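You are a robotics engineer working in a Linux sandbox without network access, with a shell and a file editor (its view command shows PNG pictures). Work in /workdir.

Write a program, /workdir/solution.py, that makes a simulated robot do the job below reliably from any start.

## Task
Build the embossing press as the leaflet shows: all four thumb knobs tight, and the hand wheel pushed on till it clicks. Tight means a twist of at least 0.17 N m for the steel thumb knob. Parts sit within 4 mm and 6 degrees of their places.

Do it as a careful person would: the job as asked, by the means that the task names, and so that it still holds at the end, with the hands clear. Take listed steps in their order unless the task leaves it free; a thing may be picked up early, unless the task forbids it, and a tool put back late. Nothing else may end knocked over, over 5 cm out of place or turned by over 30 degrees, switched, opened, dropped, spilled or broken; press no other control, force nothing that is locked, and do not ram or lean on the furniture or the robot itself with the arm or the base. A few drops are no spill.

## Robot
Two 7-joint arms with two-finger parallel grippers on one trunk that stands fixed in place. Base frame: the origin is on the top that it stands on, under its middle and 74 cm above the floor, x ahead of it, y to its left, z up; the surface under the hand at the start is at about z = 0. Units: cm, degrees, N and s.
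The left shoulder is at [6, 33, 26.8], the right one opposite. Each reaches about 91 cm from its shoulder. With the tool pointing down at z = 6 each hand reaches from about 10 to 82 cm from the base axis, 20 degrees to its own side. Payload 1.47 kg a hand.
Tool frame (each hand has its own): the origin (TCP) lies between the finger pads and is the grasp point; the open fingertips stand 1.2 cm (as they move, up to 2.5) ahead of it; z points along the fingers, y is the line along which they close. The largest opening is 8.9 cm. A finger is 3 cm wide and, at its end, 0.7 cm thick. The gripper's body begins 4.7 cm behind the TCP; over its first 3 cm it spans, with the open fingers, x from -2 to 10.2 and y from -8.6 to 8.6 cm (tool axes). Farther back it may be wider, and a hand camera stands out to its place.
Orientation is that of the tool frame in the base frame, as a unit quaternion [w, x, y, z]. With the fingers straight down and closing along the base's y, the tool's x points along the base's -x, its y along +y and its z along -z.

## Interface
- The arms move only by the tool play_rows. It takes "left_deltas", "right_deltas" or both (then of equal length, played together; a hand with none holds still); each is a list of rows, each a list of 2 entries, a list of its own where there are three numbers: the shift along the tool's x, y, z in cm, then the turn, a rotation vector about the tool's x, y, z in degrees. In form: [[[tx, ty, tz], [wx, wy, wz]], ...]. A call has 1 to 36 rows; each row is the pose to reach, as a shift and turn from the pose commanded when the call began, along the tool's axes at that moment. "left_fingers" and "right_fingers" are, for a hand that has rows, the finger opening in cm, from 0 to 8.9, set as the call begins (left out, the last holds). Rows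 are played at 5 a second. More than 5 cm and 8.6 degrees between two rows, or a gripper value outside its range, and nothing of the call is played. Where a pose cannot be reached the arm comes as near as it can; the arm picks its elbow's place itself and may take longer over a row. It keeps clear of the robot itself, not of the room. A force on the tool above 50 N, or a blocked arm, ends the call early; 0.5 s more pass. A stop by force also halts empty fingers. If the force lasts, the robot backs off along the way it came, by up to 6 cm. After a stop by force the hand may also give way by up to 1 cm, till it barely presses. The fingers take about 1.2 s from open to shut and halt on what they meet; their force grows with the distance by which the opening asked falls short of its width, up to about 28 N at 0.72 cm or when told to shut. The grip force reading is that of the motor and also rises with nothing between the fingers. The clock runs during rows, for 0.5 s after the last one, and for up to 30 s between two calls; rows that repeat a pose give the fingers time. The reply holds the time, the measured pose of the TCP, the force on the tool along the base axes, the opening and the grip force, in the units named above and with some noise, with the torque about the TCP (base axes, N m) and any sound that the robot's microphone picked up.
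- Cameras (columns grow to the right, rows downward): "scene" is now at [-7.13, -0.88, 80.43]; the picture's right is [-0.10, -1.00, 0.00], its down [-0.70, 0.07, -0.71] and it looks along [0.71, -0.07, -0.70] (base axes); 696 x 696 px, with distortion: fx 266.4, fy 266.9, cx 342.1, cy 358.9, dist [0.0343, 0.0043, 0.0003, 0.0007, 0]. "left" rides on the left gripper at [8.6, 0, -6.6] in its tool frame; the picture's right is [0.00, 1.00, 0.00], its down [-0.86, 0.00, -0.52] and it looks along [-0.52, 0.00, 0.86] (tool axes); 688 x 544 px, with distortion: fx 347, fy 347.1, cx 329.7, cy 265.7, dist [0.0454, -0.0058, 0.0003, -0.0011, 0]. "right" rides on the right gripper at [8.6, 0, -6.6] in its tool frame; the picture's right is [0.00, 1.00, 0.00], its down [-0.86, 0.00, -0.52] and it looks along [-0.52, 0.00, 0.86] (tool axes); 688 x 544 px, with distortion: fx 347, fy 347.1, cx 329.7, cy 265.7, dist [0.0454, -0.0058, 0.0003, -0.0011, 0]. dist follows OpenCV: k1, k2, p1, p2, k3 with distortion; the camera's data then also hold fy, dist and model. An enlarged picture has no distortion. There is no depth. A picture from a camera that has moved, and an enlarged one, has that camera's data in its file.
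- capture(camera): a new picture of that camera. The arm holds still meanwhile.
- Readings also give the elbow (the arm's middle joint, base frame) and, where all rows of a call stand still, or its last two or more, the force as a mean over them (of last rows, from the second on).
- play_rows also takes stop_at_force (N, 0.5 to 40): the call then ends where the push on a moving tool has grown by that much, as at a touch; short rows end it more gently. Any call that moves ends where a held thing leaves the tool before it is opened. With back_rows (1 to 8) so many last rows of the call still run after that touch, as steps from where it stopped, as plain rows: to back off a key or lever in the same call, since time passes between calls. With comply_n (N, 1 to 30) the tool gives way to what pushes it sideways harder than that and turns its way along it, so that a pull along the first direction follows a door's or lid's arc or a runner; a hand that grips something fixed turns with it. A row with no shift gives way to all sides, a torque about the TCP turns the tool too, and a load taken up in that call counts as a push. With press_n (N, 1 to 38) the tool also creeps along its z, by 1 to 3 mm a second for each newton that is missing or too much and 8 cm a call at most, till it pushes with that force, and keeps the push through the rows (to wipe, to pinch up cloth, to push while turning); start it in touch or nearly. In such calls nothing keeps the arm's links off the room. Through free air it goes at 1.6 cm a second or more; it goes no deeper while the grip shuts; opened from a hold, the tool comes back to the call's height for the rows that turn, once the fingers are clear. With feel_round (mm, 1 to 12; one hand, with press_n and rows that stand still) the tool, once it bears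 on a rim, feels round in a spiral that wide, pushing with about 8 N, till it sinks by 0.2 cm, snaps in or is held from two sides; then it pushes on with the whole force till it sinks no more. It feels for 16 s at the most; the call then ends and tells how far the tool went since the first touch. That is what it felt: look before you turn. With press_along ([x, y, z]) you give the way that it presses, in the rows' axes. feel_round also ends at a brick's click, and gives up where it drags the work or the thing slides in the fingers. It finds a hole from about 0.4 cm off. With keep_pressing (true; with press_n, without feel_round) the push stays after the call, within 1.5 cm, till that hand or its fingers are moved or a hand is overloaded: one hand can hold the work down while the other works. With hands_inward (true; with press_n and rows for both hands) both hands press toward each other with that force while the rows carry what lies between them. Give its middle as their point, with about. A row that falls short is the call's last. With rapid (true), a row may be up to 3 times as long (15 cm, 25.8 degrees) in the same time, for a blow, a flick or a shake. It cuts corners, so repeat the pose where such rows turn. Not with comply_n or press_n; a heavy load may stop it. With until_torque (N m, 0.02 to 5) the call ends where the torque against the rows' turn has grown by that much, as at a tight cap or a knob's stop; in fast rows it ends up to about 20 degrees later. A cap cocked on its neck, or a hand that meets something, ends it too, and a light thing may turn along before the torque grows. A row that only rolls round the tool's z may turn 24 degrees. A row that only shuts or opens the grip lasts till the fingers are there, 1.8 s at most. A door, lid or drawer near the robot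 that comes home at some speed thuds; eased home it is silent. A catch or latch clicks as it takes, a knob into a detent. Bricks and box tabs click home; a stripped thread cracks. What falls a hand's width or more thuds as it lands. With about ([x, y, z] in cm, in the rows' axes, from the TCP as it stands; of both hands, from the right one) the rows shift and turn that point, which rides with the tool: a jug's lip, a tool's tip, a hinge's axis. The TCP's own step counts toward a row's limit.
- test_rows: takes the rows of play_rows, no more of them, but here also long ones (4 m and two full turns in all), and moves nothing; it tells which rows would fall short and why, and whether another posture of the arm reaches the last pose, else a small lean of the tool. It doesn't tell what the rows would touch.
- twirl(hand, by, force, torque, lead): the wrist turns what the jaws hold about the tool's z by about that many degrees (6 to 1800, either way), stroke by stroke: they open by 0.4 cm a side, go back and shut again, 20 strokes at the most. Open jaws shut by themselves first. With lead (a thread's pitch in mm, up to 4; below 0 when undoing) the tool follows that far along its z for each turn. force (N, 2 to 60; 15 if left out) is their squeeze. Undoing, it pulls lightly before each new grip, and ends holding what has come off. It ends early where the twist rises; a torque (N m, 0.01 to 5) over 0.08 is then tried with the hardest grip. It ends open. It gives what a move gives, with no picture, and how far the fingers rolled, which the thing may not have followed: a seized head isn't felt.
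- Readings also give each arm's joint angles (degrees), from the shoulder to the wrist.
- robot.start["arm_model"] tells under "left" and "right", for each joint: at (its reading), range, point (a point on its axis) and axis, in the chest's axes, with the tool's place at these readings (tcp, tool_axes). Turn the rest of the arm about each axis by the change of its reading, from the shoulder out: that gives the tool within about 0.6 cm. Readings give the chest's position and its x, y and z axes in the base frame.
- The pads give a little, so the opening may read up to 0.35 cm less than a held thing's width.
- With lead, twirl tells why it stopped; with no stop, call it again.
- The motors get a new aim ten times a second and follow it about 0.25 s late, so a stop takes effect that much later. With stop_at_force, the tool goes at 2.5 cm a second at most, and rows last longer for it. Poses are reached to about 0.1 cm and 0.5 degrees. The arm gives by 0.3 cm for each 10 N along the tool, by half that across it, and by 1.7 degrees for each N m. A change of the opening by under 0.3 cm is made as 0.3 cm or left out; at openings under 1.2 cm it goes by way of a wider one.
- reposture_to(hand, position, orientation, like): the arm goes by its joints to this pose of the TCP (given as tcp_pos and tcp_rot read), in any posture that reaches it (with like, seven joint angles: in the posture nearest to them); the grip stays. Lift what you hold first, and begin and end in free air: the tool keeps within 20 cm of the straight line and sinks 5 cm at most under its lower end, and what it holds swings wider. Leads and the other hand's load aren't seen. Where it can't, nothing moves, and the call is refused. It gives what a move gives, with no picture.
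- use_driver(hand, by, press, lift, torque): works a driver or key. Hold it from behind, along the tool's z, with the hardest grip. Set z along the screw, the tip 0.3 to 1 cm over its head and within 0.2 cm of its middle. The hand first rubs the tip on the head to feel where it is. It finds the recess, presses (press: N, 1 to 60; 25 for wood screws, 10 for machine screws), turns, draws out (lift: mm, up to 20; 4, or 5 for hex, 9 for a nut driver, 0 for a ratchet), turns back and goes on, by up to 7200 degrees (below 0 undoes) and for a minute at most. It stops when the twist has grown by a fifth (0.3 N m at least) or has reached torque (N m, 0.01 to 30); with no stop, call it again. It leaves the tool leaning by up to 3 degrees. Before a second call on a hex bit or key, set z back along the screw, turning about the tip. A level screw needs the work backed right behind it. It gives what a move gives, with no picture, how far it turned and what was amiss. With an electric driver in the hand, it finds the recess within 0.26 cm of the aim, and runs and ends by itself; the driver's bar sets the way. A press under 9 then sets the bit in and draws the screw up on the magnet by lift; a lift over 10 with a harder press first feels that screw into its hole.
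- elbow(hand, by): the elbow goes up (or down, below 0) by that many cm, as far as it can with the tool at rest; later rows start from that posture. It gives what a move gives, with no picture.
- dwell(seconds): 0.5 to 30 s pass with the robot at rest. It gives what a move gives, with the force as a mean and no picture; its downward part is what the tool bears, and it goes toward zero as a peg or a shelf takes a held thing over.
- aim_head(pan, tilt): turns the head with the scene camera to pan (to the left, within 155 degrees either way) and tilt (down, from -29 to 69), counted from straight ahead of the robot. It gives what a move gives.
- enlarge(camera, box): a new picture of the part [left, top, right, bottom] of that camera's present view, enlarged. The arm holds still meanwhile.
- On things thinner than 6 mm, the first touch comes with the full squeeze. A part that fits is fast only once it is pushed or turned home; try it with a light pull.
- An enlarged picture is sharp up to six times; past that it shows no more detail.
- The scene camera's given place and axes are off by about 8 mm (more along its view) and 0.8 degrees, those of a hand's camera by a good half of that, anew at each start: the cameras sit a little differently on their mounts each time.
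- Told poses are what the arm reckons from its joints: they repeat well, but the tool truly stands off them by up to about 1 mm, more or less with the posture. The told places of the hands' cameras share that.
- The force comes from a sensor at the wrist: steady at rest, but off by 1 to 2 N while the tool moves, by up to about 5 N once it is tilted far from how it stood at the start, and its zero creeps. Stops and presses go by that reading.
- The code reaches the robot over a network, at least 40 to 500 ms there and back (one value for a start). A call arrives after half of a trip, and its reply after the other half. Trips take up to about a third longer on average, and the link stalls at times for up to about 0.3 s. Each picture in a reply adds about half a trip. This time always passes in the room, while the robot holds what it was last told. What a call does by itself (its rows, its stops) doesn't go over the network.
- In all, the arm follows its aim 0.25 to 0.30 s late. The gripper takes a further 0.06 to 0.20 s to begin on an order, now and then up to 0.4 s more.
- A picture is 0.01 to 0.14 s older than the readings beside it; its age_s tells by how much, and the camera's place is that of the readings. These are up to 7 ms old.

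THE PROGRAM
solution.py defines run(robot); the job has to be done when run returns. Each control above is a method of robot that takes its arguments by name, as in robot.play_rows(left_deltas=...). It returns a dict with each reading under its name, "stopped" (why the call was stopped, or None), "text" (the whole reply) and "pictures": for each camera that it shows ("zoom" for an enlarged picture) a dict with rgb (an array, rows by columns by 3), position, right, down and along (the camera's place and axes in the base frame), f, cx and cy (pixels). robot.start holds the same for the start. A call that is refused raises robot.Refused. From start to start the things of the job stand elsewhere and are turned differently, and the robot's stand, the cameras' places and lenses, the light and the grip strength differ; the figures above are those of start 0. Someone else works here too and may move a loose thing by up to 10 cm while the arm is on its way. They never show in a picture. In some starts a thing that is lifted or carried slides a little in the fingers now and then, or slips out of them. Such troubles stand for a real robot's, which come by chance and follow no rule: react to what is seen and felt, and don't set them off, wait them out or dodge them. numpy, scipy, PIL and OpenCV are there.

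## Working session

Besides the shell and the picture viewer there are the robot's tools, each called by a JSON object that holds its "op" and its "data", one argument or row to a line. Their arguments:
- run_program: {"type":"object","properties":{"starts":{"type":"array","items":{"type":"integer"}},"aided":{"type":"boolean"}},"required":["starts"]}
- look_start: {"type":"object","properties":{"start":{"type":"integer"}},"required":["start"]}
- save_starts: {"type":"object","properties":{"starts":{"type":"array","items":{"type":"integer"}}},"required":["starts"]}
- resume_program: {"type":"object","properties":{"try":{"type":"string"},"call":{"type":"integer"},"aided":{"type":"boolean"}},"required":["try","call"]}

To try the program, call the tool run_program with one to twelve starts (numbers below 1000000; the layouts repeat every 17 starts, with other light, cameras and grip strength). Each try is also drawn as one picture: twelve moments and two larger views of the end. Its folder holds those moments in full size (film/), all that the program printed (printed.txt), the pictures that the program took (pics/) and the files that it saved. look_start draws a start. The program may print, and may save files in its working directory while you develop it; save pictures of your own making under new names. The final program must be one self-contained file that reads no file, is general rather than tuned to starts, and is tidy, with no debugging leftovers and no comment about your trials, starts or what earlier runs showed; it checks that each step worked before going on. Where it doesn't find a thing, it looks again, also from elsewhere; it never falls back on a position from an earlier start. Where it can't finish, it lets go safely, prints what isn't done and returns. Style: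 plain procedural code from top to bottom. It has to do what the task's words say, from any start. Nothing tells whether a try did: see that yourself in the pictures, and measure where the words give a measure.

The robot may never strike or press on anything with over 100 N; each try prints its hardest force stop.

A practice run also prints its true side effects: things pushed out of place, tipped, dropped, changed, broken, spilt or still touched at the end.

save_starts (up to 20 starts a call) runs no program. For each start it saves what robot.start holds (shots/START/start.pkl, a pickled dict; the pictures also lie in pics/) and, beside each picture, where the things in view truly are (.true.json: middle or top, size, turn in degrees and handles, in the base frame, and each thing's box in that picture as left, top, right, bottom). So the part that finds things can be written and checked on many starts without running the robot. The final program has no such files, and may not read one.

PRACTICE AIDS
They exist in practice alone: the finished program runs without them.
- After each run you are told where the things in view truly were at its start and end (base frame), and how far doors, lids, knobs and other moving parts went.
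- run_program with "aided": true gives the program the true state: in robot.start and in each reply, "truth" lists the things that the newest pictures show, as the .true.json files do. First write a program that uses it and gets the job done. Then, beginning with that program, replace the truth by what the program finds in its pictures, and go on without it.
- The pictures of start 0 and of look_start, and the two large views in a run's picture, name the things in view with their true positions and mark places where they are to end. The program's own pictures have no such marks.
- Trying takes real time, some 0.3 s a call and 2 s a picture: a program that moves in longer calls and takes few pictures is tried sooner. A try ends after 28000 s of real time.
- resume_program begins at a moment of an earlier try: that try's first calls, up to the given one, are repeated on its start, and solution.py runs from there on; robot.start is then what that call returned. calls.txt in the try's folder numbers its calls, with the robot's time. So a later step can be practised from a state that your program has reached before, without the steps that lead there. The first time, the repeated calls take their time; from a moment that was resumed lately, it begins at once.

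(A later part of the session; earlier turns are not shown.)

```bash
cd /workdir/dev; ls; wc -l p*.py; cat mk.py; cat p1_geometry.py
```

```text
c1.py
c2.py
c3.py
cal005.pkl
cal007.pkl
d1.py
d2.py
d3.py
d3.sh
d4.py
d5.py
dbg.py
e1.py
e2.py
e3.py
e4.py
k1.py
k2.py
k3.py
k4.py
lg.sh
lib.py
lib0.py
m1.py
m2.py
m3.py
m4.py
m5.py
m6.py
mk.py
n1.py
n2.py
n3.py
old1
old2
ov.py
p1_geometry.py
p2_vision.py
p3_motion.py
p4_scene.py
p5_grips.py
p6_steps.py
show.py
sm.sh
sw.py
t1.py
t2.py
vis.py
x1.py
x_drop.py
  304 p1_geometry.py
  350 p2_vision.py
  206 p3_motion.py
  200 p4_scene.py
  202 p5_grips.py
  346 p6_steps.py
 1608 total
"""mk.py final | dev | resume RUN CALL [code]"""
import sys,glob,pickle,base64,zlib
src=''.join(open(f).read() for f in sorted(glob.glob('/workdir/dev/p[0-9]_*.py')))
mode=sys.argv[1]
if mode!='final':
    d=open('/workdir/dev/dbg.py').read()
    if mode=='resume':
        D=pickle.load(open(f'/workdir/runs/{sys.argv[2]}/dbg.pkl','rb')); n=int(sys.argv[3])
        st=[s for s in D['states'] if s[0]<=n][-1]
        code=sys.argv[4] if len(sys.argv)>4 else 'build()'
        if code.endswith('.py'): code=open(code).read()
        print('state of call',st[0])
        d=d.replace('_RESUME = None',f'_RESUME = ({n}, {base64.b64encode(zlib.compress(st[1])).decode()!r}, {code!r})')
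    src+=d
    if mode=='dev' and len(sys.argv)>2: src+=open(sys.argv[2]).read()
compile(src,'s','exec')
open('/workdir/solution.py','w').write(src)
print(len(src.split('\n')),'lines')
"""Builds the embossing press of the leaflet, step by step.

Lengths are in cm, angles in degrees, poses are 4 x 4 frames in the robot's base frame.
Each part is found by its colour, then measured by fitting the edges of its model to pictures of the hand cameras.
"""
from functools import cache

import cv2
import numpy as np
from numpy.linalg import inv, norm
from scipy.optimize import least_squares
from scipy.spatial.transform import Rotation

X, Y, Z = np.eye(3)
HANDS = {'left': 1, 'right': -1}
MAT_Z = 1.5
W = {}


class Trouble(Exception):
    """The job cannot be finished."""


class Miss(Trouble):
    """An attempt went wrong, and another may be made."""


# ---------------------------------------------------------------- frames and solids

def turn(axis, degrees):
    return Rotation.from_rotvec(np.asarray(axis, float) * degrees, degrees=True).as_matrix()


def turn_of(axes):
    return Rotation.from_matrix(axes[:3, :3]).as_rotvec(degrees=True)


def frame(place=(0, 0, 0), axes=np.eye(3)):
    T = np.eye(4)
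    T[:3, :3], T[:3, 3] = axes, place
    return T


def nudge(v):
    return frame(v[:3], turn(v[3:], 1))


def raised(T, height):
    return frame(height * Z) @ T


def apply(T, points):
    return np.asarray(points, float) @ T[:3, :3].T + T[:3, 3]


def angle(a, b):
    return np.degrees(np.arccos(np.clip(a @ b, -1, 1)))


def upright(yaw):
    """Tool axes with the fingers straight down; at yaw 180 the camera is on the far side."""
    return turn(Z, yaw) @ np.diag([-1., 1., -1.])


def box(x0, x1, y0, y1, z0, z1):
    low, high = np.array([x0, y0, z0], float), np.array([x1, y1, z1], float)
    return 'box', frame((low + high) / 2), abs(high - low) / 2


def rod(a, b, radius):
    a, b = np.array(a, float), np.array(b, float)
    half = norm(b - a) / 2
    z = (b - a) / (2 * half)
    return 'rod', frame((a + b) / 2, np.stack([X, np.cross(z, X), z], 1)), np.array([radius, radius, half])


def moved(T, solids):
    return [(form, T @ F, half) for form, F, half in solids]


def distance(points, solids):
    """How far each point lies outside the solids (below 0: inside)."""
    best = np.full(len(points), 99.)
    for form, F, half in solids:
        q = abs((points - F[:3, 3]) @ F[:3, :3])
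        d = q - half if form == 'box' else np.stack([np.hypot(q[:, 0], q[:, 1]), q[:, 2]], 1) - half[1:]
        best = np.minimum(best, norm(np.maximum(d, 0), axis=1) + np.minimum(d.max(1), 0))
    return best


def hidden(eye, points, solids, grow=0.):
    """Which points have one of the solids between them and the eye."""
    out = np.zeros(len(points), bool)
    for form, F, half in solids:
        half = half + grow
        o, d = (eye - F[:3, 3]) @ F[:3, :3], (points - eye) @ F[:3, :3] + 1e-9
        a, b = (-half - o) / d, (half - o) / d
        near, far = np.minimum(a, b).max(1), np.maximum(a, b).min(1)
        if form == 'rod':
            A, B = (d[:, :2] ** 2).sum(1), d[:, :2] @ o[:2]
            root = np.sqrt(np.maximum(B * B - A * (o[:2] @ o[:2] - half[0] ** 2), 0))
            near, far = np.maximum(near, (-B - root) / A), np.minimum(far, (-B + root) / A)
        out |= (near < far) & (near < 1) & (far > 0)
    return out


def spread(half, step):
    n = max(1, int(round(2 * half / step)))
    return ((np.arange(n) + .5) / n * 2 - 1) * half


def ring(F, z, radius, step, lobe=0.):
    """Points, tangents and outward directions of a circle, or of an outline with twelve lobes."""
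    a = spread(np.pi, min(step / radius, .5))
    out = np.stack([np.cos(a), np.sin(a), 0 * a], 1) @ F[:3, :3].T
    r = (radius + lobe * np.cos(12 * a))[:, None]
    along = r * np.cross(F[:3, 2], out) - 12 * lobe * np.sin(12 * a)[:, None] * out
    return F[:3, 3] + r * out + z * F[:3, 2], along / norm(along, axis=1)[:, None], out


def skin(solids, step):
    """Points all over the solids' surfaces, their edges included."""
    points = []
    for form, F, half in solids:
        axes = [np.linspace(-h, h, int(2 * h / step) + 2) for h in half]
        q = np.stack(np.meshgrid(*axes), -1).reshape(-1, 3)
        q = q[(abs(q) >= half - 1e-9).any(1)]
        if form == 'rod':
            q[:, :2] *= (abs(q[:, :2]).max(1) / np.maximum(norm(q[:, :2], axis=1), 1e-9))[:, None]
        points.append(apply(F, q))
    return np.vstack(points)


def shape(sharp, plain=(), rims=(), bevel=.02, step=.25):
    """A model: the outer edges of the sharp solids and the rims (x, y, z, radius[, lobe]) are looked for."""
    rows = []
    for form, F, half in sharp:
        if form == 'rod':
            for s in (-1, 1):
                rows += [(p, t, out, s * F[:3, 2]) for p, t, out in zip(*ring(F, s * half[2], half[0], step))]
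            continue
        for k, i, j in ((0, 1, 2), (1, 2, 0), (2, 0, 1)):
            for a in (F[:3, i], -F[:3, i]):
                for b in (F[:3, j], -F[:3, j]):
                    middle = F[:3, 3] + a * half[i] + b * half[j]
                    rows += [(middle + t * F[:3, k], F[:3, k], a, b) for t in spread(half[k] - .1, step)]
    solids = list(sharp) + list(plain)
    P, T, A, B = np.array(rows).reshape(-1, 4, 3).transpose(1, 0, 2)
    outer = (distance(P + .02 * (A - B), solids) > 0) & (distance(P + .02 * (B - A), solids) > 0)
    edges = [np.stack([P, P - bevel * (A + B) / 2 ** .5, T])[:, outer]]
    for x, y, z, radius, *lobe in rims:
        p, t, _ = ring(frame((x, y, 0)), z, radius, step * .6, *lobe)
        edges.append(np.stack([p, p, t]))
    points = skin(solids, .45)
    return dict(solids=solids, edges=np.concatenate(edges, 1), rods=[s for s in sharp if s[0] == 'rod'], step=step,
                skin=points, middle=points.mean(0), radius=norm(points - points.mean(0), axis=1).max(), stand=np.eye(3))


def outline(model, eye):
    """Points and tangents of the edges that are seen from the eye, given in the model's frame."""
    edges = [model['edges']]
    for _, F, half in model['rods']:
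        o = (eye - F[:3, 3]) @ F[:3, :3]
        away = np.hypot(o[0], o[1])
        if away > 1.5 * half[0]:
            z = spread(half[2], model['step'])
            for a in np.arctan2(o[1], o[0]) + np.array([-1, 1]) * np.arccos(half[0] / away):
                p = apply(F, np.outer(z, Z) + half[0] * np.array([np.cos(a), np.sin(a), 0]))
                edges.append(np.stack([p, p, np.tile(F[:3, 2], (len(z), 1))]))
    corner, point, tangent = np.concatenate(edges, 1)
    seen = ~hidden(eye, corner, model['solids'], -.01)
    return point[seen], tangent[seen]


# ---------------------------------------------------------------- the kit and the gripper

POSTS = [(x, y) for y in (-7.8, 7.8) for x in (-2.6, 2.6)]
PINS = [(x, y, .4) for x in (-4.6, 4.6) for y in (-2.8, 2.8)] + [(x, -11.1, .3) for x in (-1.6, 1.6)]
PLATE, POST_TOP, PIN_TOP = 1.2, 9.5, 1.6
SIDEWAYS = turn(X, -90)


def base_model():
    sharp = [box(-7.52, 7.52, -12.32, 9.22, -PLATE, 0)]
    sharp += [rod((x, y, 0), (x, y, POST_TOP - .1), .39) for x, y in POSTS]
    sharp += [rod((x, y, 0), (x, y, PIN_TOP - .2), r) for x, y, r in PINS]
    cleats = [box(s * 7.55, s * 8.55, -3.55, .45, -PLATE, -.3) for s in (-1, 1)]
    cleats += [box(-2, 2, y, y + 1, -PLATE, -.3) for y in (-13.35, 9.25)]
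    tips = [(x, y, POST_TOP, .29) for x, y in POSTS] + [(x, y, PIN_TOP, .6 * r) for x, y, r in PINS]
    model = shape(sharp, cleats, tips, bevel=0)
    corner, point, _ = model['edges']
    point[abs(corner[:, 2]) < 1e-6, 2] -= .09
    return dict(model, paint={'grey': sharp[:1], 'wood': cleats}, repeat=360)


def block_model(height, notch, colour):
    sharp = [box(-3.6, 3.6, -1.1, 1.1, 0, height - notch)]
    if notch:
        sharp += [box(s * .62, s * 3.6, -1.1, 1.1, height - notch, height) for s in (-1, 1)]
    holes = [(x, 0, z, .485) for x in (-2.6, 2.6) for z in (0, height)]
    return dict(shape(sharp, rims=holes), paint={colour: sharp}, repeat=180, body=height / 2)


def roller_model(end, colour):
    body, shaft = rod((0, 0, -6.52), (0, 0, 6.52), 1.4), rod((0, 0, -9.1), (0, 0, end), .57)
    gear = rod((0, 0, -10.1), (0, 0, -9.1), 1.82)
    model = shape([body, shaft], [gear], bevel=.05)
    return dict(model, paint={colour: [body], 'wood': [gear]}, repeat=1, body=0, stand=SIDEWAYS)


def cradle_model():
    return shape([box(-1.4, 1.4, -.5, .5, 0, 1.8)] + [box(s * .62, s * 1.4, -.5, .5, 1.8, 2.7) for s in (-1, 1)])


def table_model():
    top, rib = box(-2.8, 2.8, -5.8, 5.8, 3.1, 3.5), box(-1, 1, -4, 4, 0, 3.1)
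    rails = [box(-2.4, 2.4, s * 5.2, s * 5.8, 3.5, 4.4) for s in (-1, 1)]
    return dict(shape([top, rib] + rails), paint={'white': [top], 'teal': rails}, repeat=180, body=3.3)


def bridge_model():
    plate, handle = box(-3.6, 3.6, -8.9, 8.9, 0, .8), box(-1, 1, -4, 4, .8, 3.4)
    holes = [(x, y, z, .46) for x, y in POSTS for z in (0, .8)]
    model = shape([plate, handle], rims=holes, bevel=.01)
    _, point, _ = model['edges']
    point[point[:, 2] > .9] *= .88, .97, .98
    return dict(model, paint={'teal': [plate, handle]}, repeat=180, body=.4)


def knob_model():
    head, neck = rod((0, 0, .6), (0, 0, 1.7), 1.2), rod((0, 0, 0), (0, 0, .6), .8)
    rims = [(0, 0, .6, 1.225, -.02), (0, 0, 1.7, 1.225, -.02), (0, 0, 1.7, .425), (0, 0, 0, .43)]
    face = rod((0, 0, 1.65), (0, 0, 1.7), 1.2)
    return dict(shape([], [head, neck], rims, step=.12), paint={'steel': [face]}, repeat=30, body=1.15)


def guard_model():
    sharp = [box(-2.6, 2.6, -1.4, 0, 0, 7.6), box(-2.6, 2.6, -1.4, 1.4, 7.6, 8)]
    sharp += [box(s * 2.2, s * 2.6, 0, 1.4, 0, 7.6) for s in (-1, 1)]
    return dict(shape(sharp), paint={'pink': sharp}, repeat=360, body=4)


def wheel_model():
    hub, disc = rod((0, 0, 0), (0, 0, 1.3), 1.4), rod((0, 0, 1.3), (0, 0, 2.9), 2.57)
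    rims = [(0, 0, 1.32, 2.67, -.1), (0, 0, 2.88, 2.67, -.1), (0, 0, 0, .57)]
    return dict(shape([hub], [disc], rims, step=.2), paint={'pink': [hub, disc]}, repeat=30, body=2.1)


# Besides its shape a model has its colours, the turn about its z after which it repeats, and the height of its main body.
KIT = {
    'base': base_model(),
    'cradle': cradle_model(),
    'lower block': block_model(2.6, 1.2, 'teal'),
    'steel roller': roller_model(8.78, 'grey'),
    'feed table': table_model(),
    'tall block': block_model(3.4, 1.2, 'white'),
    'rubber roller': roller_model(10.35, 'black'),
    'pressure block': block_model(1.2, 0, 'black'),
    'bridge': bridge_model(),
    'thumb knob': knob_model(),
    'gear guard': guard_model(),
    'hand wheel': wheel_model(),
}

# The leaflet's steps in their order: the parts' seats in the frame of the press's base.
SEATS = {
    'lower block': [(0, -7.8, 0), (0, 7.8, 0)],
    'steel roller': [(0, 0, 1.97)],
    'feed table': [(-4.6, 0, 0), (4.6, 0, 0)],
    'tall block': [(0, -7.8, 2.6), (0, 7.8, 2.6)],
    'rubber roller': [(0, 0, 5.37)],
    'pressure block': [(0, -7.8, 6), (0, 7.8, 6)],
    'bridge': [(0, 0, 7.2)],
    'thumb knob': [(x, y, 8) for x, y in POSTS],
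    'gear guard': [(0, -10.4, 0)],
    'hand wheel': [(0, 9.1, 5.37)],
}
FASTENED = ('thumb knob', 'hand wheel')


def fingertip(width):
    """How far the fingertips stand ahead of the TCP at this opening."""
    return np.sqrt(5.5 ** 2 - ((width - 1.8) / 2) ** 2) - 3


def gripper(width):
    """The hand's solids in the tool frame: four for its body, wrist and camera, then the fingers."""
    tip, inner, elbow = fingertip(width), width / 2, 5.3 + .37 * width
    solids = [box(-2.2, 2.2, -5, 5, -7.5, -4.7), box(-3.7, 3.7, -5, 5, -15, -7.5), rod(-30 * Z, -15 * Z, 5.3),
              box(4, 10.7, -1.6, 1.6, -13, -6.5)]
    for s in (-1, 1):
        solids += [box(-1.5, 1.5, s * inner, s * (inner + .7), tip - 4, tip),
                   box(-.8, .8, s * (inner + .7), s * (inner + 1.35), tip - 4, tip - .85),
                   box(-1.3, 1.3, s * min(inner, 2.2 + inner / 3), s * (inner + 1.9), -4.7, tip - 4),
                   box(-.6, .6, s * inner, s * (inner + elbow + 1.9) / 2, -8, tip - 4.8),
                   box(-.6, .6, s * inner, s * elbow, -8, tip - 6)]
    return solids


@cache
def hand_skin(width):
    return np.vstack([skin(gripper(width)[:4], 1.2), skin(gripper(width)[4:], .5)])
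```

```bash
cd /workdir/dev; cat p2_vision.py
```

```text
# ---------------------------------------------------------------- pictures

def make_view(picture, hand, tool, width):
    axes = np.stack([picture['right'], picture['down'], picture['along']], 1)
    image = cv2.GaussianBlur(np.sqrt(picture['rgb'].astype(np.float32)) * 16, (0, 0), .8)
    view = dict(hand=hand, tool=tool, image=image, dist=picture.get('dist', np.zeros(5)),
                told=frame(picture['position'], Rotation.from_matrix(axes).as_matrix()),
                told_focal=np.array([picture['f'], picture.get('fy', picture['f'])]),
                centre=np.array([picture['cx'], picture['cy']]), hand_solids=moved(tool, gripper(width)[4:]))
    return corrected(view, W['mount'][hand])


def corrected(view, mount):
    """The view with its camera put right by mount: shift, turn, and focal length in per cent."""
    return dict(view, camera=view['told'] @ nudge(mount[:6]), focal=view['told_focal'] * (1 + mount[6] / 100))


def project(view, points):
    """Pixels and depths of points."""
    q = (np.asarray(points, float) - view['camera'][:3, 3]) @ view['camera'][:3, :3]
    x, y = q[:, :2].T / np.maximum(q[:, 2], .1)
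    k1, k2, p1, p2, k3 = view['dist']
    r2 = np.minimum(x * x + y * y, 3.)
    g = 1 + r2 * (k1 + r2 * (k2 + r2 * k3))
    bent = np.stack([x * g + 2 * p1 * x * y + p2 * (r2 + 2 * x * x), y * g + p1 * (r2 + 2 * y * y) + 2 * p2 * x * y], 1)
    return bent * view['focal'] + view['centre'], q[:, 2]


def ground(view, pixel, height):
    """Where the pixel's ray meets the level plane at that height."""
    eye, q = view['camera'][:3, 3], np.append((pixel - view['centre']) / view['focal'], 1)
    for _ in range(4):
        q[:2] += (pixel - project(view, [apply(view['camera'], q)])[0][0]) / view['focal']
    ray = view['camera'][:3, :3] @ q
    return eye + ray * (height - eye[2]) / min(ray[2], -.05)


def in_sight(view, points, cover=()):
    uv, depth = project(view, points)
    ok = (depth > 1) & (uv > 4).all(1) & (uv < np.array(view['image'].shape[1::-1]) - 5).all(1)
    eye = view['camera'][:3, 3]
    return ok & ~hidden(eye, points, view['hand_solids'], .07) & ~hidden(eye, points, cover, -.03)


def sample(image, uv):
    flat = uv.astype(np.float32).reshape(len(uv), -1, 2)
    values = cv2.remap(image, flat[..., 0], flat[..., 1], cv2.INTER_LINEAR, borderMode=cv2.BORDER_REPLICATE)
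    return values.reshape(uv.shape[:-1] + image.shape[2:])


def ramp(value, zero, one):
    return np.clip((value - zero) / (one - zero), 0, 1)


def colours(view):
    """For each colour of the kit, how much each pixel shows it, judged against the green mat."""
    if 'colours' not in view:
        r, g, b = 2 * np.log(cv2.GaussianBlur(view['image'], (0, 0), .6).transpose(2, 0, 1) / 16 + .1)
        red, blue = r - g, b - g
        if view['hand'] not in W['mat']:
            mat = (g > 3.7) & (g < np.percentile(g, 90) - .35) & (red < -.03) & (red > -.33)
            W['mat'][view['hand']] = np.median(red[mat]), np.median(blue[mat]), np.median(g[mat])
        mat_red, mat_blue, level = W['mat'][view['hand']]
        red, blue = red - mat_red, blue - mat_blue
        mat = (abs(red) < .04) & (abs(blue) < .06) & (abs(g - level) < .7)
        light = g - (np.percentile(g[mat], 60) if mat.mean() > .03 else level)
        steel = ramp(red, .05, .11) * ramp(red, .36, .28) * ramp(blue, -.13, -.05)
        view['colours'] = dict(
            steel=steel, grey=steel * ramp(light, -.3, -.1), white=steel * ramp(light, 0, .3),
            black=steel * ramp(light, .1, -.15), teal=ramp(red, -.14, -.26), mat=mat,
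            pink=ramp(red, .32, .42) * ramp(blue, -.06, .02), wood=ramp(red, .12, .2) * ramp(blue, -.06, -.14))
    return view['colours']


def match_edges(view, model, T, reach, cover=()):
    """Pairs the model's visible edge points with edges of the picture within reach (cm) of them."""
    point, tangent = outline(model, apply(inv(T), view['camera'][:3, 3]))
    seen = in_sight(view, apply(T, point), cover)
    if seen.sum() < 3:
        return dict(point=np.zeros((0, 3)), at=np.zeros((0, 2)), normal=np.zeros((0, 2)), scale=np.ones(0), count=0)
    point, tangent = point[seen], tangent[seen]
    uv, depth = project(view, apply(T, point))
    along = project(view, apply(T, point + .01 * tangent))[0] - uv
    along /= norm(along, axis=1)[:, None] + 1e-12
    normal, scale = along[:, ::-1] * [1, -1], view['focal'][0] / depth
    span = max(1.5, reach * np.median(scale))
    s = np.arange(-np.ceil(span) - 2, np.ceil(span) + 2.1, .5)
    strip = sample(view['image'], uv[:, None, None] + s[:, None, None] * normal[:, None, None]
                   + np.array([[-1.5], [0], [1.5]]) * along[:, None, None])
    across = norm(strip[:, 2:].mean(2) - strip[:, :-2].mean(2), axis=2)
    lengthwise = norm(strip[:, 1:-1, 2] - strip[:, 1:-1, 0], axis=2) / 3
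    s = s[1:-1]
    peak = (across >= np.roll(across, 1, 1)) & (across > np.roll(across, -1, 1)) & (abs(s) <= span)
    merit = peak * (across > 2.5) * (across > 2 * lengthwise) * np.minimum(across, 30) ** .5 * np.exp(-(s / span) ** 2)
    i, k = np.arange(len(uv)), merit.argmax(1).clip(1, len(s) - 2)
    a, b, c = across[i, k - 1], across[i, k], across[i, k + 1]
    at = uv + (s[k] + .25 * (a - c) / np.minimum(a - 2 * b + c, -1e-6))[:, None] * normal
    found = merit[i, k] > 0
    return dict(point=point[found], at=at[found], normal=normal[found], scale=scale[found], count=len(point))


def misfit(view, T, match):
    return ((project(view, apply(T, match['point']))[0] - match['at']) * match['normal']).sum(1) / match['scale']


def adjust(x, leeway, misfits, reach):
    """Robust least squares for x, which is expected within leeway of zero."""
    r = misfits(x)
    J = np.stack([(misfits(x + e * 1e-3) - r) / 1e-3 for e in np.eye(len(x))], 1)
    prior, step = 1 / np.asarray(leeway, float) ** 2, np.zeros(len(x))
    for _ in range(6):
        weight = 1 / (1 + ((r + J @ step) / (reach / 3)) ** 2) / max(.07, reach / 2) ** 2
        step = np.linalg.solve(J.T @ (J * weight[:, None]) + np.diag(prior), -J.T @ (weight * r) - prior * x)
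    return x + step


def fit(views, kind, T, leeway, reach, cover=(), axes=None):
    """Fits a thing's pose to the views, and tells which share of its edges is then borne out.

    leeway holds three shifts and three turns about the thing's middle, along the given axes or the base's.
    """
    model = KIT[kind]
    pivot = frame(apply(T, model['middle']), np.eye(3) if axes is None else axes)
    inner, x = inv(pivot) @ T, np.zeros(6)
    for reach in [r for r in (1, .7, .5, .35, .25, .17, .12, .08, .07) if r <= reach]:
        matches = [match_edges(view, model, pivot @ nudge(x) @ inner, reach, cover) for view in views]

        def misfits(x):
            return np.concatenate([misfit(v, pivot @ nudge(x) @ inner, m) for v, m in zip(views, matches)])

        x = adjust(x, leeway, misfits, reach)
    close = np.maximum(.06, 1 / np.concatenate([m['scale'] for m in matches]))
    return pivot @ nudge(x) @ inner, (abs(misfits(x)) < close).sum() / max(25, sum(m['count'] for m in matches))


def silhouettes(view, model, T):
    """For each of the model's colours, the outlines in the picture of the solids that have it."""
    return {colour: [cv2.convexHull(project(view, apply(T, skin([solid], 99 if solid[0] == 'box' else .6)))[0]
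                                    .astype(np.float32))[:, 0] for solid in solids]
            for colour, solids in model['paint'].items()}


def colour_match(view, kind, T, slack, cover=()):
    """How well the thing's colours fill its outline and end there, at the best place within slack pixels of T."""
    hulls = silhouettes(view, KIT[kind], T)
    corners = np.vstack([hull for group in hulls.values() for hull in group])
    depth = project(view, [T[:3, 3]])[1][0]
    rim = int(np.clip(.45 * view['focal'][0] / max(depth, 1), 2, 30))
    low, high = np.floor(corners.min(0)).astype(int) - rim, np.ceil(corners.max(0)).astype(int) + rim
    size = tuple(high - low + 1)
    if max(size) > 900:
        return 0., T
    score, total, taken = 0., 1e-6, np.zeros(size[::-1], np.uint8)
    for colour in reversed(hulls):
        inside = np.zeros_like(taken)
        for hull in hulls[colour]:
            cv2.fillConvexPoly(inside, np.round((hull - low) * 8).astype(np.int32), 1, shift=3)
        around = cv2.dilate(inside, cv2.getStructuringElement(cv2.MORPH_ELLIPSE, (2 * rim + 1,) * 2)) - inside
        stencil = (inside - .5 * around * min(2., inside.sum() / max(1, around.sum()))) * (1 - taken)
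        taken |= inside
        shift = np.float32([[1, 0, slack - low[0]], [0, 1, slack - low[1]]])
        window = cv2.warpAffine(colours(view)[colour], shift, (size[0] + 2 * slack, size[1] + 2 * slack))
        score = score + cv2.matchTemplate(window, stencil.astype(np.float32), cv2.TM_CCORR)
        total += np.maximum(stencil, 0).sum()
    _, best, _, place = cv2.minMaxLoc(score / total)
    middle = apply(T, KIT[kind]['middle'])
    there = ground(view, project(view, [middle])[0][0] + np.array(place) - slack, middle[2])
    return best, frame(there - middle) @ T


def resting(kind, axes, place, floor=MAT_Z):
    """The pose of a thing that lies on the floor with these axes and its middle over the place."""
    points = KIT[kind]['skin'] @ axes.T
    return frame(np.append(place[:2] - points.mean(0)[:2], floor - points[:, 2].min()), axes)


def mat_outline(view):
    mask = cv2.morphologyEx(colours(view)['mat'].astype(np.uint8), cv2.MORPH_OPEN, np.ones((5, 5), np.uint8))
    _, labels, stats, _ = cv2.connectedComponentsWithStats(mask)
    areas = stats[:, 4] * (np.arange(len(stats)) > 0)
    return cv2.convexHull(np.argwhere((areas >= .1 * areas.max())[labels])[:, ::-1].astype(np.float32))


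ON_MAT = (3, 3, .01, .1, .1, 30)
WAYS = np.array([way / norm(way) for way in np.mgrid[-2:3, -2:3, :3].reshape(3, -1).T
                 if np.gcd.reduce(way) == 1 and tuple(way[::-1]) > (0, 0, 0) and way @ way < 6])


def search(view, kind, cover=()):
    """All the places where the view shows a thing of this kind lying, as (merit, pose), the best first."""
    model, found = KIT[kind], []
    mask = (colours(view)[next(iter(model['paint']))] > .5).astype(np.uint8)
    mask = cv2.morphologyEx(mask, cv2.MORPH_OPEN, np.ones((3, 3), np.uint8))
    _, _, stats, middles = cv2.connectedComponentsWithStats(mask)
    sides = np.sort(np.ptp(skin(next(iter(model['paint'].values())), 99), axis=0))
    floor, mat = MAT_Z + (.58 if 'roller' in kind else 0), mat_outline(view)
    for (_, _, width, height, area), middle in zip(stats[1:], middles[1:]):
        place = ground(view, middle, MAT_Z + 1.5)
        scale = view['focal'][0] / project(view, [place])[1][0]
        share = area / scale ** 2 / (sides[1] * sides[2])
        if not .25 < share < 6 or cv2.pointPolygonTest(mat, tuple(middle), True) < -2 * scale:
            continue
        slack = int(max(1.5 * scale, (max(width, height) - sides[1] * scale) / 2))
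        tries = [colour_match(view, kind, resting(kind, turn(Z, yaw) @ model['stand'], place, floor), slack)
                 for yaw in range(0, 360 if 'roller' in kind else model['repeat'], 10)]
        for score, T in sorted(tries, key=lambda t: -t[0])[:4]:
            if score > .35:
                T, share = fit([view], kind, T, ON_MAT, .7, cover)
                share *= ramp(in_sight(view, apply(T, model['skin'])).mean(), .5, .95)
                found.append((share * colour_match(view, kind, T, 2)[0], T))
    return sorted(found, key=lambda t: -t[0])


def shade(colour):
    """The colour that covers this one both in the light and in the shade."""
    return 'steel' if colour in ('white', 'grey') else colour


def colour_gate(view, kind):
    return np.max([colours(view)[shade(colour)] for colour in KIT[kind]['paint']], 0)


def fill(view, points):
    """The pixels within the outline of those of the points that lie before the camera."""
    uv, depth = project(view, points)
    mask = np.zeros(view['image'].shape[:2], np.uint8)
    return cv2.fillConvexPoly(mask, cv2.convexHull(uv[depth > 1.5].astype(np.int32)), 1) if (depth > 1.5).any() else mask


def strange_edges(view, kind, things):
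    """Per pixel, the doubled direction of an edge in the kind's colours that none of the known things explains."""
    image, cover = view['image'], solids_of(things)
    edge = cv2.Canny(image.clip(0, 255).astype(np.uint8), 14, 28, L2gradient=True) // 255
    for other, T in things:
        points = apply(T, outline(KIT[other], apply(inv(T), view['camera'][:3, 3]))[0])
        for pixel in project(view, points[in_sight(view, points, cover)])[0]:
            cv2.circle(edge, pixel.round().astype(int).tolist(), 3, 0, -1)
    slope = ((cv2.Sobel(image, -1, 1, 0) + 1j * cv2.Sobel(image, -1, 0, 1)) ** 2).sum(2)
    return -slope / (abs(slope) + 1e-6) * edge * cv2.dilate(colour_gate(view, kind), np.ones((5, 5), np.uint8))


def edge_cloud(views, kind, points, blur, things, on_mat):
    """For each point in space: how well the views show an edge there along each of WAYS, and the thing's middle."""
    _, board, half = W['board']
    mat = apply(board, skin([box(*np.outer(half - (.8, .8, 0), (-1, 1)).ravel()[:4], half[2], half[2])], 2))
    doubled, weights, likely, seen = [], [], 0., 0.
    for view in views:
        fingers = np.max([fill(view, skin([solid], .7)) for solid in view['hand_solids']], 0)
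        clear = 1 - cv2.dilate(fingers, np.ones((7, 7), np.uint8))
        edge = strange_edges(view, kind, things) * clear * np.maximum(fill(view, mat), .4 if on_mat else 1.)
        scale = view['focal'][0] / norm(view['camera'][:3, 3] - points.mean((0, 1, 2)))
        fine, wide = blur * scale, (.3 * KIT[kind]['radius'] + .4) * scale
        maps = [cv2.GaussianBlur(part.astype(np.float32), (0, 0), fine) * fine * 2.5 for part in (edge.real, edge.imag)]
        busy = np.minimum(cv2.GaussianBlur(abs(edge).astype(np.float32), (0, 0), wide) * wide * 2, 1)
        maps += [np.log(.1 + busy * cv2.GaussianBlur(colour_gate(view, kind), (0, 0), .5 * scale)), np.ones_like(busy)]
        uv = project(view, points.reshape(-1, 3))[0].astype(np.float32).reshape(len(points), -1, 2)
        values = cv2.remap(np.dstack(maps) * clear[..., None], uv, None, cv2.INTER_LINEAR).reshape(*points.shape[:3], 4)
        likely, seen = likely + values[..., 2] + values[..., 3], seen + values[..., 3:]
        flat = (WAYS @ view['camera'][:3, 0] + 1j * WAYS @ view['camera'][:3, 1]) ** 2
        doubled.append(values[..., :2].clip(-1, 1))
        weights += [flat.real, flat.imag]
    doubled = np.concatenate(doubled, 3) * 80 / np.maximum(seen, 3)
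    return np.array([(doubled @ weight).astype(np.int8) for weight in np.float32(weights).T]), likely


def postures(kind):
    """Every way that a thing may lie: its axes, and the edges then seen from above, counted from its middle."""
    model, found = KIT[kind], []
    for tilt in range(0, 181, 15):
        spins = max(1, round(model['repeat'] * np.sin(np.radians(tilt)) / 15)) if model['repeat'] > 30 else 1
        for spin in np.arange(spins) * model['repeat'] / spins:
            axes = turn(X, tilt) @ turn(Z, spin)
            eyes = [model['middle'] + (25 * Z + side) @ axes for side in (10 * X, -10 * X, 10 * Y, -10 * Y)]
            edges = np.concatenate([outline(model, eye) for eye in eyes], 1)
            point, tangent = edges[:, np.linspace(0, edges.shape[1] - 1, 70).astype(int)]
            for yaw in range(0, 360 if tilt % 180 else model['repeat'], 10):
                R = turn(Z, yaw) @ axes
                found.append((R, (point - model['middle']) @ R.T, tangent @ R.T))
    return found


def guess_poses(views, kind, place, things, on_mat):
    """Tries a thing in every posture round the place against the strange edges, and gives the likeliest poses."""
    model, lies = KIT[kind], postures(kind)
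    blur = np.clip(.075 * model['radius'], .2, .55)
    cells = np.indices([int(span / blur) for span in (34, 34, 14)]).transpose(1, 2, 3, 0)
    points = cells * blur + (place[0] - 17, place[1] - 17, .4)
    cloud, likely = edge_cloud(views, kind, points, blur, things, on_mat)
    margin, room = int(model['radius'] / blur) + 2, 16000000 // len(lies)
    cloud = np.pad(cloud, [(0, 0)] + [(margin, margin)] * 3)
    even = (cells.sum(3) % 2 == 0) & ((cells[..., 2] % 2 == 0) | (model['repeat'] <= 30))
    cells, points, likely = cells[even], points[even], likely[even]
    tried = np.flatnonzero((distance(points * (1, 1, 0), [W['board']]) < .5) == on_mat)
    tried = tried[np.argsort(-likely[tried])[:3 * room]]
    tried = tried[distance(points[tried], solids_of(things) + [W['board']]) > .3][:room]
    starts, best = (cells[tried] + margin) @ cloud.strides[1:], np.zeros(len(tried), int)
    for k, (_, point, tangent) in enumerate(lies):
        steps = np.c_[abs(tangent @ WAYS.T).argmax(1), np.round(point / blur)].astype(int) @ cloud.strides
        scores = cloud.ravel().take(steps[:, None] + starts).sum(0, dtype=np.int16)
        best = np.maximum(best, scores.astype(int) * len(lies) + k)
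    guesses = []
    for k in np.argsort(-best)[:2500]:
        middle, R = points[tried[k]], lies[best[k] % len(lies)][0]
        T = frame(middle - R @ model['middle'], R)
        rivals = [G for G in guesses if norm(apply(G, model['middle']) - middle) < .5 * model['radius'] + .7]
        if len(guesses) < 16 and len(rivals) < 4 and not any(alike(kind, G, T, 1.5, 19) for G in rivals):
            guesses.append(T)
    return guesses


def alike(kind, a, b, cm, degrees):
    """Whether two poses are nearly the same, a turn of the thing into itself aside."""
    spins = range(0, 360, KIT[kind]['repeat'] if KIT[kind]['repeat'] > 30 else 4)
    return norm((a - b)[:3, 3]) < cm and any(near(a, b @ frame(axes=turn(Z, spin)), cm, degrees) for spin in spins)


def evidence(views, kind, T, cover):
    """How strongly edges and colours speak for a thing in this pose."""
    model, count = KIT[kind], 0.
    for view in views:
        match = match_edges(view, model, T, .08, cover)
        count += ((abs(misfit(view, T, match)) < np.maximum(.06, 1 / match['scale'])).sum() - .35 * match['count'])
    for colour, solids in model['paint'].items():
        points, shown = apply(T, skin(solids, .5)), [[.5] * 5]
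        for view in views:
            seen = points[in_sight(view, points, cover + moved(T, model['solids']))]
            if len(seen):
                shown.append(sample(colours(view)[shade(colour)], project(view, seen)[0]))
        count *= ramp(np.concatenate(shown).mean(), 0, .5)
    return count * max(.4, ramp((distance(apply(T, model['skin']), cover) < -.3).mean(), .1, 0))


def locate(views, kind, guesses, cover):
    """Fits the guesses, and the best of them turned over; gives the winner with the share of its edges borne out."""
    def refined(T):
        T, share = fit(views, kind, T, (1, 1, 1, 15, 15, 15), min(.7, .2 * KIT[kind]['radius']), cover)
        return evidence(views, kind, T, cover), share, T

    found = sorted((refined(T) for T in guesses), key=lambda t: -t[0])
    body = KIT[kind]['body'] * Z
    for axis, degrees in ((X, 90), (X, 180), (X, 270), (Y, 180), (Z, 180), (Z, 15)):
        found.append(refined(found[0][2] @ frame(body, turn(axis, degrees)) @ frame(-body)))
    merit, share, T = max(found, key=lambda t: t[0] * (1 + .03 * t[2][2, 2]))
    return T, share * (merit > 20)


def solids_of(things):
    return [solid for kind, T in things for solid in moved(T, KIT[kind]['solids'])]
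```

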